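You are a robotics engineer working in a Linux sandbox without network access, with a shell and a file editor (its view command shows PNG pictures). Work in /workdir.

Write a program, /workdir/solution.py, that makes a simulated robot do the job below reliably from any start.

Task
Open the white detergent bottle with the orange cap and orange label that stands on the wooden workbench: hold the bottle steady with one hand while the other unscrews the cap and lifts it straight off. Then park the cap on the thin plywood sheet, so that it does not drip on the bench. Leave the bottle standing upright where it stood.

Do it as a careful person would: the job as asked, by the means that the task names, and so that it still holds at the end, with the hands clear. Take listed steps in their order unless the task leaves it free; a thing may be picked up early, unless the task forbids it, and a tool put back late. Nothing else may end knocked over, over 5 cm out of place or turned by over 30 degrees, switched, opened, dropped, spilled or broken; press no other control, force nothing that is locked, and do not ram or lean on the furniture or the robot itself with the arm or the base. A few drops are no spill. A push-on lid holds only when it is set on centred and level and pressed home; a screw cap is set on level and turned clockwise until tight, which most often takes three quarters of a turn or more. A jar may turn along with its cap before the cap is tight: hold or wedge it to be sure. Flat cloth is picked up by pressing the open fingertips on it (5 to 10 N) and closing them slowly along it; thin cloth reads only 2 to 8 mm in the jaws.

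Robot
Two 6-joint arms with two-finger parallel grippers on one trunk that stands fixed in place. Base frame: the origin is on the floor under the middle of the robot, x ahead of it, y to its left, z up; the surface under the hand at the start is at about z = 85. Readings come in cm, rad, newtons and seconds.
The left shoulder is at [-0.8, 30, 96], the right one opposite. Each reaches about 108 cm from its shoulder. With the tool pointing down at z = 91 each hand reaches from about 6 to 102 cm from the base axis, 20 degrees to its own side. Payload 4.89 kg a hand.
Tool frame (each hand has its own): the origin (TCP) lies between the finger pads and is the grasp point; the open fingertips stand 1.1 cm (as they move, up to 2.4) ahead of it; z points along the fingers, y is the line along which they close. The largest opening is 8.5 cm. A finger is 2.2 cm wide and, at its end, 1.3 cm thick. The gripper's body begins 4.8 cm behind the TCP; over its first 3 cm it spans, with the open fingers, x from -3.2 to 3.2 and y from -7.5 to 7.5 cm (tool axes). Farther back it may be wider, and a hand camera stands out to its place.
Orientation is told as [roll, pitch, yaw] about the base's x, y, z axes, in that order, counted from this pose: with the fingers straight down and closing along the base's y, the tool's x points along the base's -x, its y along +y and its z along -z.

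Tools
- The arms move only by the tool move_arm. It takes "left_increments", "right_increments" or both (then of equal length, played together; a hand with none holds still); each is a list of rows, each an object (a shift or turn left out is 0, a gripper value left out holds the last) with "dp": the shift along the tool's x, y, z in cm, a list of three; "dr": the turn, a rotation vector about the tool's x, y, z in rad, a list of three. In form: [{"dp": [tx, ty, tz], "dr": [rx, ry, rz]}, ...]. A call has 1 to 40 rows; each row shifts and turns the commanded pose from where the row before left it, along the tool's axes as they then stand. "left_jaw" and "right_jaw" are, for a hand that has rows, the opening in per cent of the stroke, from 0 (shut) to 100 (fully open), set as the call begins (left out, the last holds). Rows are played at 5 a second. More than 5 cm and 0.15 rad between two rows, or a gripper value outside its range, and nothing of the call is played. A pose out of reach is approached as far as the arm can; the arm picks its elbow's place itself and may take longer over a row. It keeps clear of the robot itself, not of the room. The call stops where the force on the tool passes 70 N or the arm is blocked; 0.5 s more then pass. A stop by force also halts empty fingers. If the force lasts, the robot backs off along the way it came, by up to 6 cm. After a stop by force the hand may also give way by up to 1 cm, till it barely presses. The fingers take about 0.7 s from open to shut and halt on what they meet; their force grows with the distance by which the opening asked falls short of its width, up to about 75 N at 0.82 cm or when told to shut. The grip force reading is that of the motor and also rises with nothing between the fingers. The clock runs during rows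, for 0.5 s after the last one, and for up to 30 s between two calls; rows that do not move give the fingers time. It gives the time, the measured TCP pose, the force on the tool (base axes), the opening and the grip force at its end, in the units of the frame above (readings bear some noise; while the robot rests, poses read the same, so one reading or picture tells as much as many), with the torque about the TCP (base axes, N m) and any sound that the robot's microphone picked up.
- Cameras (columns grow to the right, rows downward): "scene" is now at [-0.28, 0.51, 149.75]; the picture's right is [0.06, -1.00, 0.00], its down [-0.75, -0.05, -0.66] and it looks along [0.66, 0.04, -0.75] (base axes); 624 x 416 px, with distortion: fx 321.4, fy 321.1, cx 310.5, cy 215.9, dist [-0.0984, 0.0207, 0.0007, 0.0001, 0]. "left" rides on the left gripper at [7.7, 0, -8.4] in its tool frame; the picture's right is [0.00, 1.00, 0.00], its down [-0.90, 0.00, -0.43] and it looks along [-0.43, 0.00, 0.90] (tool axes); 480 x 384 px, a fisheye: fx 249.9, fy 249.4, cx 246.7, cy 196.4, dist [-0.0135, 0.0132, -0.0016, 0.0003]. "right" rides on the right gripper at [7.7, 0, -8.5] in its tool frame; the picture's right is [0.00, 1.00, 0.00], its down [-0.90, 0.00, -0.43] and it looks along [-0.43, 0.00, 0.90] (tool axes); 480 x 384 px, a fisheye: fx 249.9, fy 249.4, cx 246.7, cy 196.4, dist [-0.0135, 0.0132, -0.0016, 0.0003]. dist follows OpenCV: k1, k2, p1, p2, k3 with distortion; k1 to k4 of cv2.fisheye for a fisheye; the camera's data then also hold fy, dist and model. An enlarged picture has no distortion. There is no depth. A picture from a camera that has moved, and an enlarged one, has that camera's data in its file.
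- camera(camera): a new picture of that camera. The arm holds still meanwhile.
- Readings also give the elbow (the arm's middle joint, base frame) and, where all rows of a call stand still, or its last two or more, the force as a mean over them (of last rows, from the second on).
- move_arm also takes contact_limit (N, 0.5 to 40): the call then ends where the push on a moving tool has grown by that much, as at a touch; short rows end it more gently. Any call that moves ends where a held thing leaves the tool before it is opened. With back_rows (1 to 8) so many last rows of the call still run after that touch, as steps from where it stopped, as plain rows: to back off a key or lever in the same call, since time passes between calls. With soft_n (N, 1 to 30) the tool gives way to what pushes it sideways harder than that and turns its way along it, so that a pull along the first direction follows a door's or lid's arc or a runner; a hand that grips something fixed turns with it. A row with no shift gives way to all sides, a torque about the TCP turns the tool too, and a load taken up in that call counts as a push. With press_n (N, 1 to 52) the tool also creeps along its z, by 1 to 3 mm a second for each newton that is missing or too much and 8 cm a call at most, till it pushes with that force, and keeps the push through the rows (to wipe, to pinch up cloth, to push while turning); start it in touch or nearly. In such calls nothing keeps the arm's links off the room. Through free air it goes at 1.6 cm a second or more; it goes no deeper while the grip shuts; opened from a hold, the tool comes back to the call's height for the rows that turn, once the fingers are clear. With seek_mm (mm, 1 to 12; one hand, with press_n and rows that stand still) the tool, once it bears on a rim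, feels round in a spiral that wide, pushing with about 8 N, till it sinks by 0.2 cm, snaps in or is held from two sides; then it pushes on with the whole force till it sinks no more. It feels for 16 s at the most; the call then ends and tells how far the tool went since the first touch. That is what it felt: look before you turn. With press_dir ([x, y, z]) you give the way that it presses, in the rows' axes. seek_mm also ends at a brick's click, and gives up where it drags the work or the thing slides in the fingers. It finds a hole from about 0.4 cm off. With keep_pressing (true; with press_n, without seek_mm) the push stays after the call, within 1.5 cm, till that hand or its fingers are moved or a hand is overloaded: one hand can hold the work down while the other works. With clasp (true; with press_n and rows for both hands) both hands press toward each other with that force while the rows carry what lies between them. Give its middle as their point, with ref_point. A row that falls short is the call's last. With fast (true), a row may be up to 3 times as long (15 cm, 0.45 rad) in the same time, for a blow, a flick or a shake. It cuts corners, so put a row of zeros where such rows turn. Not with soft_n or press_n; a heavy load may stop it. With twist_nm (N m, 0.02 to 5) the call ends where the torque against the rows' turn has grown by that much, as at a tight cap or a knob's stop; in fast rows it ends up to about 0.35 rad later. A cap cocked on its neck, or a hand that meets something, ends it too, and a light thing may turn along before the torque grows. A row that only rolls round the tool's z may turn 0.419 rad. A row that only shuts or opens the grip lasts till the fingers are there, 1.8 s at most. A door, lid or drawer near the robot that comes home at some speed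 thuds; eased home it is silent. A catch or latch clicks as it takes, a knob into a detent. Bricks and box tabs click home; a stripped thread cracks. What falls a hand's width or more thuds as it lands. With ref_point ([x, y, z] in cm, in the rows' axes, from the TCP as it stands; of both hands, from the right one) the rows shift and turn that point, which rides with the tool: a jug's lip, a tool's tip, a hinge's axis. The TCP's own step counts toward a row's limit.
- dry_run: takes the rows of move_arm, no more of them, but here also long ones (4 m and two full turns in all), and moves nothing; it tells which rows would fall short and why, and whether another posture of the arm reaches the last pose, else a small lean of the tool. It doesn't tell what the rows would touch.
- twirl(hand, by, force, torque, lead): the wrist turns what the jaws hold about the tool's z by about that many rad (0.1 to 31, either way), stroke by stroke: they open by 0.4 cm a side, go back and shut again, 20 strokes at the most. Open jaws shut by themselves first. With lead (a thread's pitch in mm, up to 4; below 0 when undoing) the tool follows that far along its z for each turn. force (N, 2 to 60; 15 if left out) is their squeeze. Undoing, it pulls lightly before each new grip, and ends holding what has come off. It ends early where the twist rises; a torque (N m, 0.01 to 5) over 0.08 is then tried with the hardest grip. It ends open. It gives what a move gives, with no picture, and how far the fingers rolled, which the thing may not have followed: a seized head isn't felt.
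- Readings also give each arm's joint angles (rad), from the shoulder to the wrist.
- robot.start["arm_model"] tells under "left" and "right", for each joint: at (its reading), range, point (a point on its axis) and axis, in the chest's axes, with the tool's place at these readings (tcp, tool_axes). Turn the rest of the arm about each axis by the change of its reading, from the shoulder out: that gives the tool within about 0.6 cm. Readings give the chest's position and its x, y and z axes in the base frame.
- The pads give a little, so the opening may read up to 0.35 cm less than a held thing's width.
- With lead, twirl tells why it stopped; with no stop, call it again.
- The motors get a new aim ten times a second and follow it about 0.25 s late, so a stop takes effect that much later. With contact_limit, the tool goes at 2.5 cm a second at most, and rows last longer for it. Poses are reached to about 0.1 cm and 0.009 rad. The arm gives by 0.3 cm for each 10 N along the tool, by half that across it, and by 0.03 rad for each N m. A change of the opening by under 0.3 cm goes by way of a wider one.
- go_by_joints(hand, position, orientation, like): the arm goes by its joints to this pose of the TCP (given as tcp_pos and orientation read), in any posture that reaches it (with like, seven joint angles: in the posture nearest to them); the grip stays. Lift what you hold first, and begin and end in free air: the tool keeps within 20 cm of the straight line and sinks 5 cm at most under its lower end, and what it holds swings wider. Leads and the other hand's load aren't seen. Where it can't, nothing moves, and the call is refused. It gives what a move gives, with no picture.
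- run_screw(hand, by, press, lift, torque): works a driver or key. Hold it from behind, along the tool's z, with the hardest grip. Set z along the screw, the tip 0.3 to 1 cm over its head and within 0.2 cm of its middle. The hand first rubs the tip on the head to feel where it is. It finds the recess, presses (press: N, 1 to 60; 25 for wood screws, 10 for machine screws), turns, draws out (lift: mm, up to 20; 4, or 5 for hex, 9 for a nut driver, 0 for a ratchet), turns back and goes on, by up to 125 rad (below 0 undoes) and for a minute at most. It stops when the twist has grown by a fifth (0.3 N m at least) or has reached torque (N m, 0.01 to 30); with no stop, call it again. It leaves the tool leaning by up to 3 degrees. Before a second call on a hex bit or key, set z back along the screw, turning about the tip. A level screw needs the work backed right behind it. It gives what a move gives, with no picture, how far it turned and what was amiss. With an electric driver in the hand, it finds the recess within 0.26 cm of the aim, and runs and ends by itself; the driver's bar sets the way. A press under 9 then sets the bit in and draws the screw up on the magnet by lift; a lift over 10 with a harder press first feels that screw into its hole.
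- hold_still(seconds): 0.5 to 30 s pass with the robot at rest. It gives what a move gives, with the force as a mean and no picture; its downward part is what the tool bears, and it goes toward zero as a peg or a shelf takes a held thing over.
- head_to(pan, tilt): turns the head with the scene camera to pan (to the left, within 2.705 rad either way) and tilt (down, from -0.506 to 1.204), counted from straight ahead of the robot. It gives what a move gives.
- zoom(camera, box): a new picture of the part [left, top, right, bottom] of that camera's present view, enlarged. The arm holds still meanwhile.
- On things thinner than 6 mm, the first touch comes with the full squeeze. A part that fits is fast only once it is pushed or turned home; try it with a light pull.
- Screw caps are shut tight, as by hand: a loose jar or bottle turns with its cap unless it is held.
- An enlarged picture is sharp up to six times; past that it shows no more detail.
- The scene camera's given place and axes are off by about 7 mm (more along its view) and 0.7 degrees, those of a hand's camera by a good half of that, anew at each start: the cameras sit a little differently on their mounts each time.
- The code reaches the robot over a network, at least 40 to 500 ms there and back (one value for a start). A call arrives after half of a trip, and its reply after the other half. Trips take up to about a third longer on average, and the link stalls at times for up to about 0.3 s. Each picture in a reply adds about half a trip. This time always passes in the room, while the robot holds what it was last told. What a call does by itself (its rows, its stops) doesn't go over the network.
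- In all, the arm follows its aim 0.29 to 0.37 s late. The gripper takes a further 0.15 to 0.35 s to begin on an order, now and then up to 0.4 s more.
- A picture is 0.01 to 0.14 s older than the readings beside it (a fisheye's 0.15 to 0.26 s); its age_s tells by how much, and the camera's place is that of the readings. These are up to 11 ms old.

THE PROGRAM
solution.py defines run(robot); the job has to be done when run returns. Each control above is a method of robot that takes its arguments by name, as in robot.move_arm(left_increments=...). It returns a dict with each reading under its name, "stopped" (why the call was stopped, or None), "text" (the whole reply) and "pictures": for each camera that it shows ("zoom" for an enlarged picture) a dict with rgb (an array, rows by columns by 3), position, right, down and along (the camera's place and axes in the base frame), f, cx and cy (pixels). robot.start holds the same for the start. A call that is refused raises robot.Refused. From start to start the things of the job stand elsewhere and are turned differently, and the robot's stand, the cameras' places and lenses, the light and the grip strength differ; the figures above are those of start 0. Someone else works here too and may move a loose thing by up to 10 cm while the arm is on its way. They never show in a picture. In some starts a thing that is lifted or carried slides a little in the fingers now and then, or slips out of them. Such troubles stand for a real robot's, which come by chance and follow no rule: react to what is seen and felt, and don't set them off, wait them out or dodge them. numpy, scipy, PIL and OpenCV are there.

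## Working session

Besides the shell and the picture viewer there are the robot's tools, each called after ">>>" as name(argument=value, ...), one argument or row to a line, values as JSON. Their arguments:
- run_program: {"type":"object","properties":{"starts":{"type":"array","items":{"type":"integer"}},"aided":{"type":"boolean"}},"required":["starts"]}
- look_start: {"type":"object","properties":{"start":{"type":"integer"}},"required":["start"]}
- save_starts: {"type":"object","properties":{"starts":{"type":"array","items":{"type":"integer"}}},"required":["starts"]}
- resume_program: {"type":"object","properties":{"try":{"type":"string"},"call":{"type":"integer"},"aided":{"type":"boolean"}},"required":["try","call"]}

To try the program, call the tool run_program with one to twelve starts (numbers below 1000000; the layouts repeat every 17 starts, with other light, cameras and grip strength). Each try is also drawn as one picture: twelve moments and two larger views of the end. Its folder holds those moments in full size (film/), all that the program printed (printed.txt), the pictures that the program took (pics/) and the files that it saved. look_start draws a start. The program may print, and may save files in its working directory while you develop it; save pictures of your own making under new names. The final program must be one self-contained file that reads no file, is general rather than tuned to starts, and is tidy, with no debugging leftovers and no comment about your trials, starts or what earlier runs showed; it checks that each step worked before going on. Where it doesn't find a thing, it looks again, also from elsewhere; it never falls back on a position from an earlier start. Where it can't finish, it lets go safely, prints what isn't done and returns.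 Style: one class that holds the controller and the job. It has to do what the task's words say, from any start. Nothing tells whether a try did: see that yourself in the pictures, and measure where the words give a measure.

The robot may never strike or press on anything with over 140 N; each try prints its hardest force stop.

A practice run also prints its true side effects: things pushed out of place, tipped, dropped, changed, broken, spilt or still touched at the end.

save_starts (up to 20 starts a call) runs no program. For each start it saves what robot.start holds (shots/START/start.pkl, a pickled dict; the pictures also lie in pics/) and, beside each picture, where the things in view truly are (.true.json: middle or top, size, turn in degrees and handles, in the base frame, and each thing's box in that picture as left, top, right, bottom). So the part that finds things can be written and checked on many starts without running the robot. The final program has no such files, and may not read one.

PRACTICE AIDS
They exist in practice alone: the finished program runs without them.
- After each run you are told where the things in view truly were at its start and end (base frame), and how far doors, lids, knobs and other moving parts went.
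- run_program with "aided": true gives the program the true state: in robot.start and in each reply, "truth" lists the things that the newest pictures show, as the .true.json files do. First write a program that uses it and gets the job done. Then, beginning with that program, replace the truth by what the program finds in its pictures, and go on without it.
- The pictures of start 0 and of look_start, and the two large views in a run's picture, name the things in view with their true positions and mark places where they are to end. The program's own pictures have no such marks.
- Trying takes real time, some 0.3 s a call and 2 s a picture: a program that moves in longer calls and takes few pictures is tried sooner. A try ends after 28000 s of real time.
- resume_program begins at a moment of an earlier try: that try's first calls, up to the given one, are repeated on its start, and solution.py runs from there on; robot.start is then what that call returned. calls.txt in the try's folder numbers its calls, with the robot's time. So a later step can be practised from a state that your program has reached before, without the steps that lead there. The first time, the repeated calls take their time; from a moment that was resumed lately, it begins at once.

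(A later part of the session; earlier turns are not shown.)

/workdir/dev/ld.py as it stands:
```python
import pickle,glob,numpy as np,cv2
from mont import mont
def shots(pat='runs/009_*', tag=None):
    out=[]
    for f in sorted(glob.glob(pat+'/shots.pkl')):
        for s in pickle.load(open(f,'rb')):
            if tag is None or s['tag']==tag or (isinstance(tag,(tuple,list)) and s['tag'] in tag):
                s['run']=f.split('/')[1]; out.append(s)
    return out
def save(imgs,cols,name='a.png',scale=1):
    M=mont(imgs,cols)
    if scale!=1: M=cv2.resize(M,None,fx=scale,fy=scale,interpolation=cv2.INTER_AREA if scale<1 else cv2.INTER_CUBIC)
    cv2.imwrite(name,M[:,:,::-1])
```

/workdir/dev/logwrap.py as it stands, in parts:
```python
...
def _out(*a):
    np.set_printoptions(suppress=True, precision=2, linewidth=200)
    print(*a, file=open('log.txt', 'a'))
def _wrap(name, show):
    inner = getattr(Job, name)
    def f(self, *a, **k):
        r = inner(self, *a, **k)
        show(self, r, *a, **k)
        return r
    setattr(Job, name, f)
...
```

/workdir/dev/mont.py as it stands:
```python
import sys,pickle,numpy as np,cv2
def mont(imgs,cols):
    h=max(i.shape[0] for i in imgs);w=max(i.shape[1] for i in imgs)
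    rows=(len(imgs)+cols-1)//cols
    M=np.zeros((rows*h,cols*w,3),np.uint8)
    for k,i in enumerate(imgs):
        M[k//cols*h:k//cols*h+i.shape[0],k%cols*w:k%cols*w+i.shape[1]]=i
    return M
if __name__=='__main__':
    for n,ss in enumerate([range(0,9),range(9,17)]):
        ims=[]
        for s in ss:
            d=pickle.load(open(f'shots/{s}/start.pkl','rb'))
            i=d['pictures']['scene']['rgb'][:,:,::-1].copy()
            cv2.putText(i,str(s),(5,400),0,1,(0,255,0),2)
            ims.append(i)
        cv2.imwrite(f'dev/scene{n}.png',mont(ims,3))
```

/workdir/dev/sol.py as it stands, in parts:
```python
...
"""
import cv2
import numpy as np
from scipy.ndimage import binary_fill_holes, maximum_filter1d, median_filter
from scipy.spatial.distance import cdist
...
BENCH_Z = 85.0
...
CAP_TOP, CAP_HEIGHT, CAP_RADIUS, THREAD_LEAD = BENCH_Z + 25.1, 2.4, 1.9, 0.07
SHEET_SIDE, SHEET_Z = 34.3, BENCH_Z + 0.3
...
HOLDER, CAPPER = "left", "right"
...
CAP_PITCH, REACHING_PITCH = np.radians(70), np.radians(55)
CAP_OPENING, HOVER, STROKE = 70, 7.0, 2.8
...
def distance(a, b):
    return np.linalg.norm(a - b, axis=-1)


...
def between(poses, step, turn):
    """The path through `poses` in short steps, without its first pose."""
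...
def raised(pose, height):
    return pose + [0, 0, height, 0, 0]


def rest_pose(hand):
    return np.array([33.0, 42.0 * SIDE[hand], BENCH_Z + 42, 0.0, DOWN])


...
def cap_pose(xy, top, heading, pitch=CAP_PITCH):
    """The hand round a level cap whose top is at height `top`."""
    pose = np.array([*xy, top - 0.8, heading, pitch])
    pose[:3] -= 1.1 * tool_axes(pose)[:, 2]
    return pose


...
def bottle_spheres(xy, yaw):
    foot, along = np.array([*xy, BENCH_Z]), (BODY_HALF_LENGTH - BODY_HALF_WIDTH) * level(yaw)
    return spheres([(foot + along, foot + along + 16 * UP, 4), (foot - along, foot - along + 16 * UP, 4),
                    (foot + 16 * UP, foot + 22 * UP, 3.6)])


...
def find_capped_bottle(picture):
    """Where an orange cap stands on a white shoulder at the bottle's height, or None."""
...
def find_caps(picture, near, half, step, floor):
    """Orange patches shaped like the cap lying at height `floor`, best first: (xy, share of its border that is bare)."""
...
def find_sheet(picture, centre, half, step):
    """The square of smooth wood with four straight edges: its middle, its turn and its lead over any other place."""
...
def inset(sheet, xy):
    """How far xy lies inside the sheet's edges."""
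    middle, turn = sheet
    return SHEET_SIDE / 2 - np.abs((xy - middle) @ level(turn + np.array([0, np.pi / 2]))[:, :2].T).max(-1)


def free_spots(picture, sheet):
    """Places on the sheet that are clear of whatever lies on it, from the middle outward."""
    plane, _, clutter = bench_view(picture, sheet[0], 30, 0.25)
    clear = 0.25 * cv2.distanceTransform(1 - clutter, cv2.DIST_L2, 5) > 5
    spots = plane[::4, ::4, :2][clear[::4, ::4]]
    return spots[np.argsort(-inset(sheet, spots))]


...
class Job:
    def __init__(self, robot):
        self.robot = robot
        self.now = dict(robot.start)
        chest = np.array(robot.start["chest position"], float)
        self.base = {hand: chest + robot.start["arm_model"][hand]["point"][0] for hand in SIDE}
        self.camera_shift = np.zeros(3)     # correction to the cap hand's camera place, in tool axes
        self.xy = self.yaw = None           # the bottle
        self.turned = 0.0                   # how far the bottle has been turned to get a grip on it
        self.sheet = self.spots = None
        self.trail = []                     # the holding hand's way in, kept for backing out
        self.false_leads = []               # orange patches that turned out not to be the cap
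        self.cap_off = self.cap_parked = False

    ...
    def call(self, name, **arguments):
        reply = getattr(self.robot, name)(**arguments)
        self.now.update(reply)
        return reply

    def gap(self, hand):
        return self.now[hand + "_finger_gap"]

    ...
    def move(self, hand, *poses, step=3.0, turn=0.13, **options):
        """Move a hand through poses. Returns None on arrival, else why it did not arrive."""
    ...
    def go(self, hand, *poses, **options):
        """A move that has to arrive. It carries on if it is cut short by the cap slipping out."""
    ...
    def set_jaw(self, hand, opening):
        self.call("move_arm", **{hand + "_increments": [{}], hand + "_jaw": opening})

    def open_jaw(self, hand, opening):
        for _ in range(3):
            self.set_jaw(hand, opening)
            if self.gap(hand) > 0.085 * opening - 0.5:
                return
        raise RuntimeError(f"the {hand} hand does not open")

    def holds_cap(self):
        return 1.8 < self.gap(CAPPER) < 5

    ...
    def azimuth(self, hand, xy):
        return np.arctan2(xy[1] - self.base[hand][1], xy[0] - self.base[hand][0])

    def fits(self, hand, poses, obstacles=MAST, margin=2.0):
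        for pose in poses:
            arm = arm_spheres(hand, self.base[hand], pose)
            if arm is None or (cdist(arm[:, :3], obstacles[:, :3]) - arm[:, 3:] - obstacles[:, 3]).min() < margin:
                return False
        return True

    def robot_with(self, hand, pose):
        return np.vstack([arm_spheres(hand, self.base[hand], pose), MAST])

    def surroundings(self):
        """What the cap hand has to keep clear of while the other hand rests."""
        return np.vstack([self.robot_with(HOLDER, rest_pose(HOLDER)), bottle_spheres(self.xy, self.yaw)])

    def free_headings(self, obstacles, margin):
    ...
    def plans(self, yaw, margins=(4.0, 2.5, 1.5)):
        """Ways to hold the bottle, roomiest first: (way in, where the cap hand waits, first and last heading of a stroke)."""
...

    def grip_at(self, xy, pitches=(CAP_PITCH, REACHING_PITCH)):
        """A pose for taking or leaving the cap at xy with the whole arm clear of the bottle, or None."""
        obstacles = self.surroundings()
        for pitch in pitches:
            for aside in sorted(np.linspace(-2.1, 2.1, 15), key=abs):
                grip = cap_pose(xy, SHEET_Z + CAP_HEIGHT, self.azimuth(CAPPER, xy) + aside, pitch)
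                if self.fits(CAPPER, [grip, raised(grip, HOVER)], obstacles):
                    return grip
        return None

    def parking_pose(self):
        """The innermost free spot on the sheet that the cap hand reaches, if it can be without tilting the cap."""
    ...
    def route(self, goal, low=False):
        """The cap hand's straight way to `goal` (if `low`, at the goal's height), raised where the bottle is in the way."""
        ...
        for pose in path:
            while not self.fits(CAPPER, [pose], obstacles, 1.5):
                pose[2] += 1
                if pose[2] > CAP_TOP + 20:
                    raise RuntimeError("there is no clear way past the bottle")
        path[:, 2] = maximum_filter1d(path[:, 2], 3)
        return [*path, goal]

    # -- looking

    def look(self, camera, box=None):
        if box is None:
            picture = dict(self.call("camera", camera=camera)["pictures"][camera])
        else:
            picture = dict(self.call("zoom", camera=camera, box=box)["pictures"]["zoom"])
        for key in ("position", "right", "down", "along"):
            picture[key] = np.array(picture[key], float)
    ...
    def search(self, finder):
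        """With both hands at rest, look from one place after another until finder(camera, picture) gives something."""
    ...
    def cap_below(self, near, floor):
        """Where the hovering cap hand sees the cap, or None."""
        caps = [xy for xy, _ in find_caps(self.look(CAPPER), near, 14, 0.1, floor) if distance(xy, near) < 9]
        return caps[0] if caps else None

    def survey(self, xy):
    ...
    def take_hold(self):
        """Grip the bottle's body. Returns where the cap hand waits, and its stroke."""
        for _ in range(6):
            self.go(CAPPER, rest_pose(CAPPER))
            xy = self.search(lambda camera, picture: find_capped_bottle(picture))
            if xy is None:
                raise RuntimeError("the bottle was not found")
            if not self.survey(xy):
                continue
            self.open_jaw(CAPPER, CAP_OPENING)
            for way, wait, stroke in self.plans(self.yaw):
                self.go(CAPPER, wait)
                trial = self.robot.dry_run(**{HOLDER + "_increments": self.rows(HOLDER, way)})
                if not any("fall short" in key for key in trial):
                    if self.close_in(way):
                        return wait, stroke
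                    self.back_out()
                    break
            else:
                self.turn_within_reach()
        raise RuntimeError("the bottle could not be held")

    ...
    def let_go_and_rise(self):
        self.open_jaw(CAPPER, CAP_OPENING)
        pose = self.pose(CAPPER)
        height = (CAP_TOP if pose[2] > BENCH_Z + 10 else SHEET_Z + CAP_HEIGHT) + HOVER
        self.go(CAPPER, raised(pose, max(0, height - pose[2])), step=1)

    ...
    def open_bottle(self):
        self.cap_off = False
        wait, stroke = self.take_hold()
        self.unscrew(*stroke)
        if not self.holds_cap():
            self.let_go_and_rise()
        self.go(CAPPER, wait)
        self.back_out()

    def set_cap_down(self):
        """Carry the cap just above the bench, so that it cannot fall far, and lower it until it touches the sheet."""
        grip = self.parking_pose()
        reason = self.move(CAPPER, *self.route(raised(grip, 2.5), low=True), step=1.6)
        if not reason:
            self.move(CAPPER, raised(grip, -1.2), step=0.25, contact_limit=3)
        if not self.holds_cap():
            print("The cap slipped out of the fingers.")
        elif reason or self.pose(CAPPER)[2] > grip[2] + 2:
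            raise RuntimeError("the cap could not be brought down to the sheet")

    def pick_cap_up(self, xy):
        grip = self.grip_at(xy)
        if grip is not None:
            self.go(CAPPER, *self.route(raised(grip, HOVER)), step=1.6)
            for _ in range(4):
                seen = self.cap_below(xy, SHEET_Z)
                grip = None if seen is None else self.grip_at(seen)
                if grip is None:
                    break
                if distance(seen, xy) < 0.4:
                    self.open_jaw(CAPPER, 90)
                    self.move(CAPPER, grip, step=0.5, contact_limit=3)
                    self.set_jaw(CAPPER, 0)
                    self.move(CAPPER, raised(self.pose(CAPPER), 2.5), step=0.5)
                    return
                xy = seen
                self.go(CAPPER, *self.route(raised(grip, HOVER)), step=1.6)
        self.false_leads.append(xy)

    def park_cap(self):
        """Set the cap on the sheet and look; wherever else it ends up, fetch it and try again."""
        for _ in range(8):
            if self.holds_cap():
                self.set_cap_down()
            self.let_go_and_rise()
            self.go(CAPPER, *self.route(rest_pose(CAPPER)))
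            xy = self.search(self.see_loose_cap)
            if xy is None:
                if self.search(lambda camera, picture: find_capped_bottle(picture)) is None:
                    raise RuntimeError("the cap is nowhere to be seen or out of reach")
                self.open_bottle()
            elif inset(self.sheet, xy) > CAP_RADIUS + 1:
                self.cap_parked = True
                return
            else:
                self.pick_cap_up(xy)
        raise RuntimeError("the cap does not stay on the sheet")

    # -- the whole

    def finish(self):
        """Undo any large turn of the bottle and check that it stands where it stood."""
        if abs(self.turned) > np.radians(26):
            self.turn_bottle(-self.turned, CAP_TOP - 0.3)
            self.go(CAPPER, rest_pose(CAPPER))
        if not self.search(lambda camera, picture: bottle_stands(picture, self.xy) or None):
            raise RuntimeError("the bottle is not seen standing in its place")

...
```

```bash
cd /workdir/dev; cat > t10.py <<'E'
from sol import *
from ld import shots
import json,pickle,sys,time
from multiprocessing import Pool
np.set_printoptions(precision=1,suppress=True,linewidth=250)
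z=shots('runs/009_start13','sheet')[0]; c=np.array(z['truth']['plywood sheet']['centre'][:2])
f=find_sheet(z,c,15,.25); SP=free_spots(z,f[:2])-f[0]
class R: pass
r=R();r.start=pickle.load(open(f'shots/0/start.pkl','rb'))
j=Job(r)
def job(s):
    T=json.load(open(f'shots/{s}/pics/000_scene.true.json'))['things']
    xy=np.array(T[0]['centre'][:2]); sh=np.array([x for x in T if x['name'].startswith('ply')][0]['centre'][:2]); yaw=np.radians(T[0]['yaw'])
    j.xy,j.yaw=xy,yaw; j.spots=SP+sh; j.sheet=(sh,f[1])
    wait=next(j.plans(yaw))[1]
    g=j.parking_pose()
    out=f'{s} wait {wait[3]:.1f} goal {g[3]:.1f}\n'
    for h in (wait[3],g[3],-1.2,-0.6,0):
        w=cap_pose(xy,CAP_TOP+7,h)
        j.pose=lambda hand: w
        try:
            P=np.array(j.route(raised(g,2.5),True))
            d=distance(P[:,:2],xy)
            out+=f'   h {h:.1f} '+str(np.interp(np.arange(0,50,4),d,P[:,2]).round().astype(int))+'\n'
        except RuntimeError as e: out+='  err\n'
    return out
with Pool(2) as P: print(''.join(P.map(job,[0,2,3,5,6,8,9,12,14])))
E
time python t10.py
```

```text
0 wait 1.7 goal 0.3
   h 1.7 [115 115 111 108 108  98  97  97  96  94  91  90  90]
   h 0.3 [115 115 112 106  98  98  98  98  95  92  90  90  90]
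   h -1.2 [115 115 112 108  96  96  96  94  90  90  90  90  90]
   h -0.6 [115 115 113 109  98  98  97  96  92  90  90  90  90]
   h 0.0 [115 115 112 107  97  98  98  97  94  91  90  90  90]
2 wait 1.6 goal 0.2
   h 1.6 [115 115 111 109 108  97  98  98  96  91  90  90  90]
   h 0.2 [115 115 113 107  96  98  98  97  94  90  90  90  90]
   h -1.2 [115 115 112 106  96  96  96  95  90  90  90  90  90]
   h -0.6 [115 115 113 109  96  97  97  96  92  90  90  90  90]
   h 0.0 [115 115 113 108  97  98  98  97  94  90  90  90  90]
3 wait 1.6 goal 0.6
   h 1.6 [115 115 111 109 108  97  97  97  97  93  90  90  90]
   h 0.6 [115 115 111 107 101  97  98  98  97  91  90  90  90]
   h -1.2 [115 115 113 104  95  95  95  93  90  90  90  90  90]
   h -0.6 [115 115 113 110  95  96  96  95  92  90  90  90  90]
   h 0.0 [115 115 113 108  95  97  97  97  96  90  90  90  90]
5 wait 2.0 goal 0.5
   h 2.0 [115 115 113 108  95  96  95  93  90  90  90  90  90]
   h 0.5 [115 115 110 109 108  99  98  96  91  90  90  90  90]
   h -1.2 [115 115 113 108  97  96  95  92  90  90  90  90  90]
   h -0.6 [115 115 112 107  98  98  97  95  90  90  90  90  90]
   h 0.0 [115 115 110 109 107  98  98  96  90  90  90  90  90]
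6 wait -0.8 goal 0.3
   h -0.8 [115 115 113 110  99  97  97  95  91  90  90  90  90]
   h 0.3 [115 115 111 106  98  98  98  98  95  92  90  90  90]
   h -1.2 [115 115 113 109  97  96  96  93  90  90  90  90  90]
   h -0.6 [115 115 113 110 100  98  97  96  92  90  90  90  90]
   h 0.0 [115 115 112 107  98  98  98  97  94  91  90  90  90]
8 wait 1.8 goal 1.4
   h 1.8 [116 115 113 109  95  95  95  91  90  90  90  90  90]
   h 1.4 [116 115 112 107  97  98  97  95  90  90  90  90  90]
   h -1.2 [116 115 113 109 100 101 101 101  98  90  90  90  90]
   h -0.6 [116 115 112 107 105 101 101 101  97  90  90  90  90]
   h 0.0 [116 115 111 110 109 101 101 100  96  90  90  90  90]
9 wait 0.5 goal 1.4
   h 0.5 [115 115 110 109 108  98  97  93  90  90  90  90  90]
   h 1.4 [115 115 112 106  96  96  95  90  90  90  90  90  90]
   h -1.2 [115 115 113 108  98  98  98  95  90  90  90  90  90]
   h -0.6 [115 115 112 106 105  99  98  95  90  90  90  90  90]
   h 0.0 [115 115 110 109 108 100  97  94  90  90  90  90  90]
12 wait 2.1 goal 0.9
   h 2.1 [115 115 113 109  99  93  92  90  90  90  90  90  90]
   h 0.9 [115 115 111 107 100  97  96  91  90  90  90  90  90]
   h -1.2 [115 115 113 106 100  99  98  95  90  90  90  90  90]
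   h -0.6 [115 115 110 108 108 100  98  94  90  90  90  90  90]
   h 0.0 [115 115 111 109 108  99  97  93  90  90  90  90  90]
14 wait -1.7 goal 0.5
   h -1.7 [115 115 112  94  94  94  92  90  90  90  90  90  90]
   h 0.5 [115 115 111 108 105  96  97  97  97  92  90  90  90]
   h -1.2 [115 115 113 105  95  95  95  92  90  90  90  90  90]
   h -0.6 [115 115 113 109  95  96  96  96  92  90  90  90  90]
   h 0.0 [115 115 112 107  93  96  97  97  96  91  90  90  90]

real	0m31.913s
user	0m55.240s
sys	0m0.483s
```

```bash
cd /workdir/dev; cp sol.py sol_v1.py; python - <<'E'
s=open('sol.py').read()
def rep(a,b,n=1):
    global s
    assert s.count(a)==n,(a,s.count(a))
    s=s.replace(a,b)
rep('''"""
import cv2
''','''"""
from itertools import product

import cv2
''')
rep('''        self.trail = []                     # the holding hand's way in, kept for backing out
''','''        self.trail = []                     # the holding hand's way in, kept for backing out
        self.carrier = CAPPER               # the hand that handles the cap
''')
rep("return 1.8 < self.gap(CAPPER) < 5","return 1.8 < self.gap(self.carrier) < 5")
rep('''    def surroundings(self):
        """What the cap hand has to keep clear of while the other hand rests."""
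        return np.vstack([self.robot_with(HOLDER, rest_pose(HOLDER)), bottle_spheres(self.xy, self.yaw)])
''','''    def surroundings(self, hand):
        """What an arm has to keep clear of while the other one rests."""
        other = HOLDER if hand == CAPPER else CAPPER
        return np.vstack([self.robot_with(other, rest_pose(other)), bottle_spheres(self.xy, self.yaw)])
''')
a=s.index('    def grip_at('); b=s.index('    # -- looking')
s=s[:a]+'''    def grip_at(self, hand, xy, margins=(2.0, 0.3), pitches=(CAP_PITCH, REACHING_PITCH)):
        """A pose for taking or leaving the cap at xy with the whole arm clear of the bottle, or None."""
        obstacles = self.surroundings(hand)
        for margin, pitch, aside in product(margins, pitches, sorted(np.linspace(-2.1, 2.1, 15), key=abs)):
            grip = cap_pose(xy, SHEET_Z + CAP_HEIGHT, self.azimuth(hand, xy) + aside, pitch)
            if self.fits(hand, [grip, raised(grip, HOVER)], obstacles, margin):
                return grip
        return None

    def fetching_hand(self, xy):
        """The hand that best gets at a cap lying at xy, or None."""
        for margin, hand in product((3.0, 1.5, 0.3), (CAPPER, HOLDER)):
            if self.grip_at(hand, xy, [margin]) is not None:
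                return hand
        return None

    def parking_pose(self):
        """The innermost free spot on the sheet that the hand reaches, if it can be without tilting the cap."""
        for room, pitch in ((7, CAP_PITCH), (4, REACHING_PITCH), (4, CAP_PITCH)):
            for spot in self.spots[inset(self.sheet, self.spots) > room]:
                grip = self.grip_at(self.carrier, spot, [2.0], [pitch])
                if grip is not None:
                    return grip
        raise RuntimeError("no free spot on the sheet is in reach")

    def route(self, goal, low=False):
        """The carrying hand's straight way to `goal` (if `low`, at its height), raised where the bottle is in the way."""
        obstacles = self.surroundings(self.carrier)
        path = np.array(between([self.pose(self.carrier), goal], 1.5, 0.1))
        if low:
            path[:, 2] = goal[2]
        for pose in path:
            while not self.fits(self.carrier, [pose], obstacles, 1.5):
                pose[2] += 1
                if pose[2] > CAP_TOP + 20:
                    raise RuntimeError("there is no clear way past the bottle")
        path[:, 2] = maximum_filter1d(path[:, 2], 3)
        return [*path, goal]

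'''+s[b:]
rep('''        """Where the hovering cap hand sees the cap, or None."""
        caps = [xy for xy, _ in find_caps(self.look(CAPPER), near, 14, 0.1, floor) if distance(xy, near) < 9]
        return caps[0] if caps else None
''','''        """Where the hovering hand sees the cap, or None."""
        caps = find_caps(self.look(self.carrier), near, 14, 0.1, floor)
        return next((xy for xy, _ in caps if distance(xy, near) < 9), None)
''')
rep('''        self.open_jaw(CAPPER, CAP_OPENING)
        pose = self.pose(CAPPER)
        height = (CAP_TOP if pose[2] > BENCH_Z + 10 else SHEET_Z + CAP_HEIGHT) + HOVER
        self.go(CAPPER, raised(pose, max(0, height - pose[2])), step=1)
''','''        self.open_jaw(self.carrier, CAP_OPENING)
        pose = self.pose(self.carrier)
        height = (CAP_TOP if pose[2] > BENCH_Z + 10 else SHEET_Z + CAP_HEIGHT) + HOVER
        self.go(self.carrier, raised(pose, max(0, height - pose[2])), step=1)
''')
rep('''        self.cap_off = False
        wait, stroke''','''        self.carrier, self.cap_off = CAPPER, False
        self.open_jaw(HOLDER, 100)
        wait, stroke''')
a=s.index('    def set_cap_down('); b=s.index('    # -- the whole')
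s=s[:a]+'''    def set_cap_down(self):
        """Carry the cap low over the bench and lower it until it touches the sheet. Returns whether it got there."""
        grip = self.parking_pose()
        reason = self.move(self.carrier, *self.route(raised(grip, 2.5), low=True), step=1.6)
        if not reason:
            self.move(self.carrier, raised(grip, -1.2), step=0.25, contact_limit=3)
        if not self.holds_cap():
            print("The cap slipped out of the fingers.")
            return False
        if reason or self.pose(self.carrier)[2] > grip[2] + 2:
            raise RuntimeError("the cap could not be brought down to the sheet")
        return True

    def reach_for_cap(self, hand, xy):
        """Hover over the fallen cap, centre on it and take it. Returns whether a cap was there within reach."""
        self.carrier, grip = hand, self.grip_at(hand, xy)
        for _ in range(4):
            self.go(hand, *self.route(raised(grip, HOVER)), step=1.6)
            seen = self.cap_below(xy, SHEET_Z)
            grip = None if seen is None else self.grip_at(hand, seen)
            if grip is None:
                return False
            if distance(seen, xy) < 0.8:
                self.open_jaw(hand, 90)
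                self.go(hand, raised(grip, HOVER))
                self.move(hand, grip, step=0.5, contact_limit=3)
                self.set_jaw(hand, 0)
                self.move(hand, raised(self.pose(hand), 2.5), step=0.5)
                break
            xy = seen
        return True

    def park_cap(self):
        """Set the cap on the sheet and look; wherever else it ends up, fetch it and try again."""
        for _ in range(10):
            placed = self.holds_cap() and self.set_cap_down()
            self.let_go_and_rise()
            self.go(self.carrier, *self.route(rest_pose(self.carrier)))
            xy = self.search(self.see_loose_cap)
            if xy is None:
                if self.search(lambda camera, picture: find_capped_bottle(picture)) is None:
                    raise RuntimeError("the cap is nowhere to be seen or out of reach")
                self.open_bottle()
                continue
            hand = self.fetching_hand(xy)
            if inset(self.sheet, xy) > (CAP_RADIUS + 1 if placed or hand is None else 6):
                self.cap_parked = True
                return
            if hand is None or not self.reach_for_cap(hand, xy):
                self.false_leads.append(xy)
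        raise RuntimeError("the cap does not stay on the sheet")

'''+s[b:]
rep('''        if abs(self.turned) > np.radians(26):
''','''        if abs(self.turned) > np.radians(26):
            self.carrier = CAPPER
''')
rep('''            pose = self.pose(CAPPER)
            self.move(CAPPER, raised(pose, BENCH_Z + 1.5 - pose[2]), step=0.5, contact_limit=3)
''','''            pose = self.pose(self.carrier)
            self.move(self.carrier, raised(pose, BENCH_Z + 1.5 - pose[2]), step=0.5, contact_limit=3)
''')
open('sol.py','w').write(s)
E
cat > drop.py <<'E'


# practice only: let the cap go somewhere along the first carry
_scd = Job.set_cap_down
def _drop(self):
    if getattr(self, 'dropped', False):
        return _scd(self)
    self.dropped = True
    rng = np.random.default_rng(int(self.now['time_s'] * 10) + int(abs(self.xy[0]) * 100))
    path = self.route(raised(self.parking_pose(), 2.5), low=True)
    d = distance(np.array(path)[:, :2], self.xy)
    k = int(np.argmax(d > rng.uniform(DROP_FROM, DROP_TO)))
    self.move(self.carrier, *path[:k + 1], step=1.6)
    _out('DROP at', self.pose(self.carrier), d[k])
    self.set_jaw(self.carrier, 70)
    self.call('hold_still', seconds=1)
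    return False
Job.set_cap_down = _drop
_wrap('fetching_hand', lambda self, r, xy: _out('FETCH', r, xy))
DROP_FROM, DROP_TO = 6, 20
E
cd ..; cat dev/sol.py dev/logwrap.py dev/drop.py > solution.py
```

```text
(no output)
```

>>> run_program(
  starts=[0,1,2,4,5,8,9,12],
  aided=true,
)

```text
start 0: the program ran to its end; ended at 289 s after 117 calls; force stops 0; side effects: none; picture: runs/015_start0/film.png
truly, at the start (base frame, cm): detergent bottle middle [59.9, -26.6, 97.4], turned -65.0 degrees; lid middle [59.9, -26.6, 108.9], turned -65.0 degrees; plywood sheet middle [91.3, 20.7, 85.1], turned -74.0 degrees
truly, at the end (base frame, cm): detergent bottle middle [60.1, -27.0, 97.4], turned -60.0 degrees; lid middle [82.9, 17.0, 86.5], turned 21.0 degrees; plywood sheet middle [91.3, 20.7, 85.1], turned -74.0 degrees
truly, parts that move: claw finger slides from 0 (shut) to 17 (open) mm: 0 at the start, 0 to 0 on the way, 0 at the end; wrist link turns from -90 (shut) to 90 (open) degrees: 0 at the start, 0 to 0 on the way, 0 at the end; forearm link turns from -75 (shut) to 105 (open) degrees: -0 at the start, -0 to -0 on the way, -0 at the end; upper arm link turns from -90 (shut) to 90 (open) degrees: -0 at the start, -0 to -0 on the way, -0 at the end; arm power switch slides from 0 (shut) to 14 (open) mm: 0 at the start, 0 to 0 on the way, 0 at the end; curl key slides from 0 (shut) to 2 (open) mm: -0 at the start, -0 to -0 on the way, -0 at the end; home key slides from 0 (shut) to 2 (open) mm: -0 at the start, -0 to -0 on the way, -0 at the end; turn dial turns from -70 (shut) to 70 (open) degrees: 0 at the start, 0 to 0 on the way, 0 at the end
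The cap slipped out of the fingers.
Done: the cap lies on the sheet and the open bottle stands in its place.

start 1: the program ran to its end; ended at 220 s after 89 calls; force stops 0; side effects: none; picture: runs/015_start1/film.png
truly, at the start (base frame, cm): detergent bottle middle [62.5, -22.2, 97.4], turned 131.0 degrees; lid middle [62.5, -22.2, 108.9], turned 131.0 degrees; plywood sheet middle [91.3, 10.6, 85.1], turned -74.0 degrees
truly, at the end (base frame, cm): detergent bottle middle [62.5, -22.3, 97.4], turned 131.0 degrees; lid middle [83.5, 14.0, 86.5], turned 78.0 degrees; plywood sheet middle [91.3, 10.6, 85.1], turned -74.0 degrees
truly, parts that move: wire cutters handle turns from 0 (shut) to 22 (open) degrees: -0 at the start, -0 to -0 on the way, -0 at the end
Done: the cap lies on the sheet and the open bottle stands in its place.

start 2: the program ran to its end; ended at 251 s after 93 calls; force stops 0; side effects: none; picture: runs/015_start2/film.png
truly, at the start (base frame, cm): detergent bottle middle [72.0, -27.9, 97.4], turned -175.0 degrees; lid middle [72.0, -27.9, 108.9], turned -175.0 degrees; plywood sheet middle [96.3, 10.6, 85.1], turned -74.0 degrees
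truly, at the end (base frame, cm): detergent bottle middle [72.1, -27.9, 97.4], turned -175.0 degrees; lid middle [91.1, 4.7, 86.5], turned 6.0 degrees; plywood sheet middle [96.3, 10.6, 85.1], turned -74.0 degrees
truly, parts that move: claw finger slides from 0 (shut) to 17 (open) mm: 0 at the start, 0 to 0 on the way, 0 at the end; wrist link turns from -90 (shut) to 90 (open) degrees: 0 at the start, 0 to 0 on the way, 0 at the end; forearm link turns from -75 (shut) to 105 (open) degrees: -0 at the start, -0 to -0 on the way, -0 at the end; upper arm link turns from -90 (shut) to 90 (open) degrees: -0 at the start, -0 to -0 on the way, -0 at the end; arm turntable turns from -135 (shut) to 135 (open) degrees: -0 at the start, -0 to -0 on the way, -0 at the end; wire cutters handle turns from 0 (shut) to 22 (open) degrees: -0 at the start, -0 to -0 on the way, -0 at the end
Done: the cap lies on the sheet and the open bottle stands in its place.

start 4: the program ran to its end; ended at 268 s after 114 calls; force stops 0; side effects: detergent/cap was dropped, not set down; picture: runs/015_start4/film.png
truly, at the start (base frame, cm): detergent bottle middle [74.9, -29.4, 97.4], turned 131.0 degrees; lid middle [74.9, -29.4, 108.9], turned 131.0 degrees; plywood sheet middle [96.3, 15.7, 85.1], turned -74.0 degrees
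truly, at the end (base frame, cm): detergent bottle middle [74.9, -29.4, 97.4], turned 130.0 degrees; lid middle [87.9, -21.9, 86.2], turned 87.0 degrees; plywood sheet middle [96.3, 15.7, 85.1], turned -74.0 degrees
truly, parts that move: claw finger slides from 0 (shut) to 17 (open) mm: 0 at the start, 0 to 0 on the way, 0 at the end; wrist link turns from -90 (shut) to 90 (open) degrees: 0 at the start, 0 to 0 on the way, 0 at the end; forearm link turns from -75 (shut) to 105 (open) degrees: -0 at the start, -0 to -0 on the way, -0 at the end; arm power switch slides from 0 (shut) to 14 (open) mm: 0 at the start, 0 to 0 on the way, 0 at the end; upper arm link turns from -90 (shut) to 90 (open) degrees: -0 at the start, -0 to -0 on the way, -0 at the end; arm turntable turns from -135 (shut) to 135 (open) degrees: -0 at the start, -0 to -0 on the way, -0 at the end; turn dial turns from -70 (shut) to 70 (open) degrees: 0 at the start, 0 to 0 on the way, 0 at the end; curl key slides from 0 (shut) to 2 (open) mm: -0 at the start, -0 to -0 on the way, -0 at the end
Stopped because the cap is nowhere to be seen or out of reach. Not done: parking the cap on the sheet, the last check of the bottle.

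start 5: the program ran to its end; ended at 219 s after 87 calls; force stops 0; side effects: none; picture: runs/015_start5/film.png
truly, at the start (base frame, cm): detergent bottle middle [51.1, -11.2, 97.4], turned -46.0 degrees; lid middle [51.1, -11.2, 108.9], turned -46.0 degrees; plywood sheet middle [91.3, 10.6, 85.1], turned -74.0 degrees
truly, at the end (base frame, cm): detergent bottle middle [51.1, -11.3, 97.4], turned -47.0 degrees; lid middle [88.6, 7.7, 87.3], turned -44.0 degrees; plywood sheet middle [91.3, 10.6, 85.1], turned -74.0 degrees
truly, parts that move: wire cutters handle turns from 0 (shut) to 22 (open) degrees: -0 at the start, -0 to -0 on the way, -0 at the end
Done: the cap lies on the sheet and the open bottle stands in its place.

start 8: the program ran to its end; ended at 273 s after 104 calls; force stops 0; side effects: none; picture: runs/015_start8/film.png
truly, at the start (base frame, cm): detergent bottle middle [57.0, -22.0, 97.4], turned 146.0 degrees; lid middle [57.0, -22.0, 108.9], turned 146.0 degrees; plywood sheet middle [96.3, 10.7, 85.1], turned -74.0 degrees
truly, at the end (base frame, cm): detergent bottle middle [57.0, -22.0, 97.4], turned 146.0 degrees; lid middle [86.4, 5.8, 86.5], turned -103.0 degrees; plywood sheet middle [96.3, 10.7, 85.1], turned -74.0 degrees; shrink sleeve middle [119.0, 4.2, 124.3], turned -90.0 degrees; terminal block middle [117.0, 12.9, 125.6], turned -96.0 degrees; short linear bearing middle [117.3, -12.2, 116.8], turned -91.0 degrees; small parts bin middle [120.1, 2.3, 122.2], turned -90.0 degrees; shrink sleeve middle [120.5, 3.6, 123.9], turned -91.0 degrees; large parts bin middle [120.7, 2.4, 121.1], turned -90.0 degrees; shrink sleeve middle [122.0, 3.6, 123.9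], turned -91.0 degrees; ball bearing middle [121.4, -8.6, 116.7], turned -24.0 degrees; usb connector middle [100.1, 11.3, 85.6], turned -74.0 degrees; ball bearing middle [121.4, -8.5, 117.9], turned -13.0 degrees; large parts bin middle [120.7, -10.7, 116.8], turned -90.0 degrees; shrink sleeve middle [123.4, 4.2, 124.4], turned -90.0 degrees; large parts bin middle [120.7, 14.1, 125.4], turned -90.0 degrees
truly, parts that move: wire cutters handle turns from 0 (shut) to 22 (open) degrees: -0 at the start, -0 to -0 on the way, -0 at the end
The cap slipped out of the fingers.
The cap slipped out of the fingers.
Stopped because there is no clear way past the bottle. Not done: parking the cap on the sheet, the last check of the bottle.

start 9: the program ran to its end; ended at 273 s after 93 calls; force stops 0; side effects: none; picture: runs/015_start9/film.png
truly, at the start (base frame, cm): detergent bottle middle [54.2, -18.0, 97.4], turned 22.0 degrees; lid middle [54.2, -18.0, 108.9], turned 22.0 degrees; plywood sheet middle [91.3, 15.7, 85.1], turned -74.0 degrees
truly, at the end (base frame, cm): detergent bottle middle [54.2, -18.0, 97.4], turned 22.0 degrees; lid middle [85.0, 4.0, 86.5], turned -141.0 degrees; plywood sheet middle [91.3, 15.7, 85.1], turned -74.0 degrees
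truly, parts that move: arm power switch slides from 0 (shut) to 14 (open) mm: 0 at the start, 0 to 0 on the way, 0 at the end
Done: the cap lies on the sheet and the open bottle stands in its place.

start 12: the program ran to its end; ended at 232 s after 94 calls; force stops 0; side effects: none; picture: runs/015_start12/film.png
truly, at the start (base frame, cm): detergent bottle middle [56.5, 3.1, 97.4], turned -164.0 degrees; lid middle [56.5, 3.1, 108.9], turned -164.0 degrees; plywood sheet middle [86.3, 15.6, 85.1], turned -74.0 degrees
truly, at the end (base frame, cm): detergent bottle middle [56.5, 3.2, 97.4], turned -164.0 degrees; lid middle [82.8, 15.6, 86.5], turned -45.0 degrees; plywood sheet middle [86.3, 15.6, 85.1], turned -74.0 degrees
truly, parts that move: wire cutters handle turns from 0 (shut) to 22 (open) degrees: -0 at the start, -0 to -0 on the way, -0 at the end
Done: the cap lies on the sheet and the open bottle stands in its place.
```

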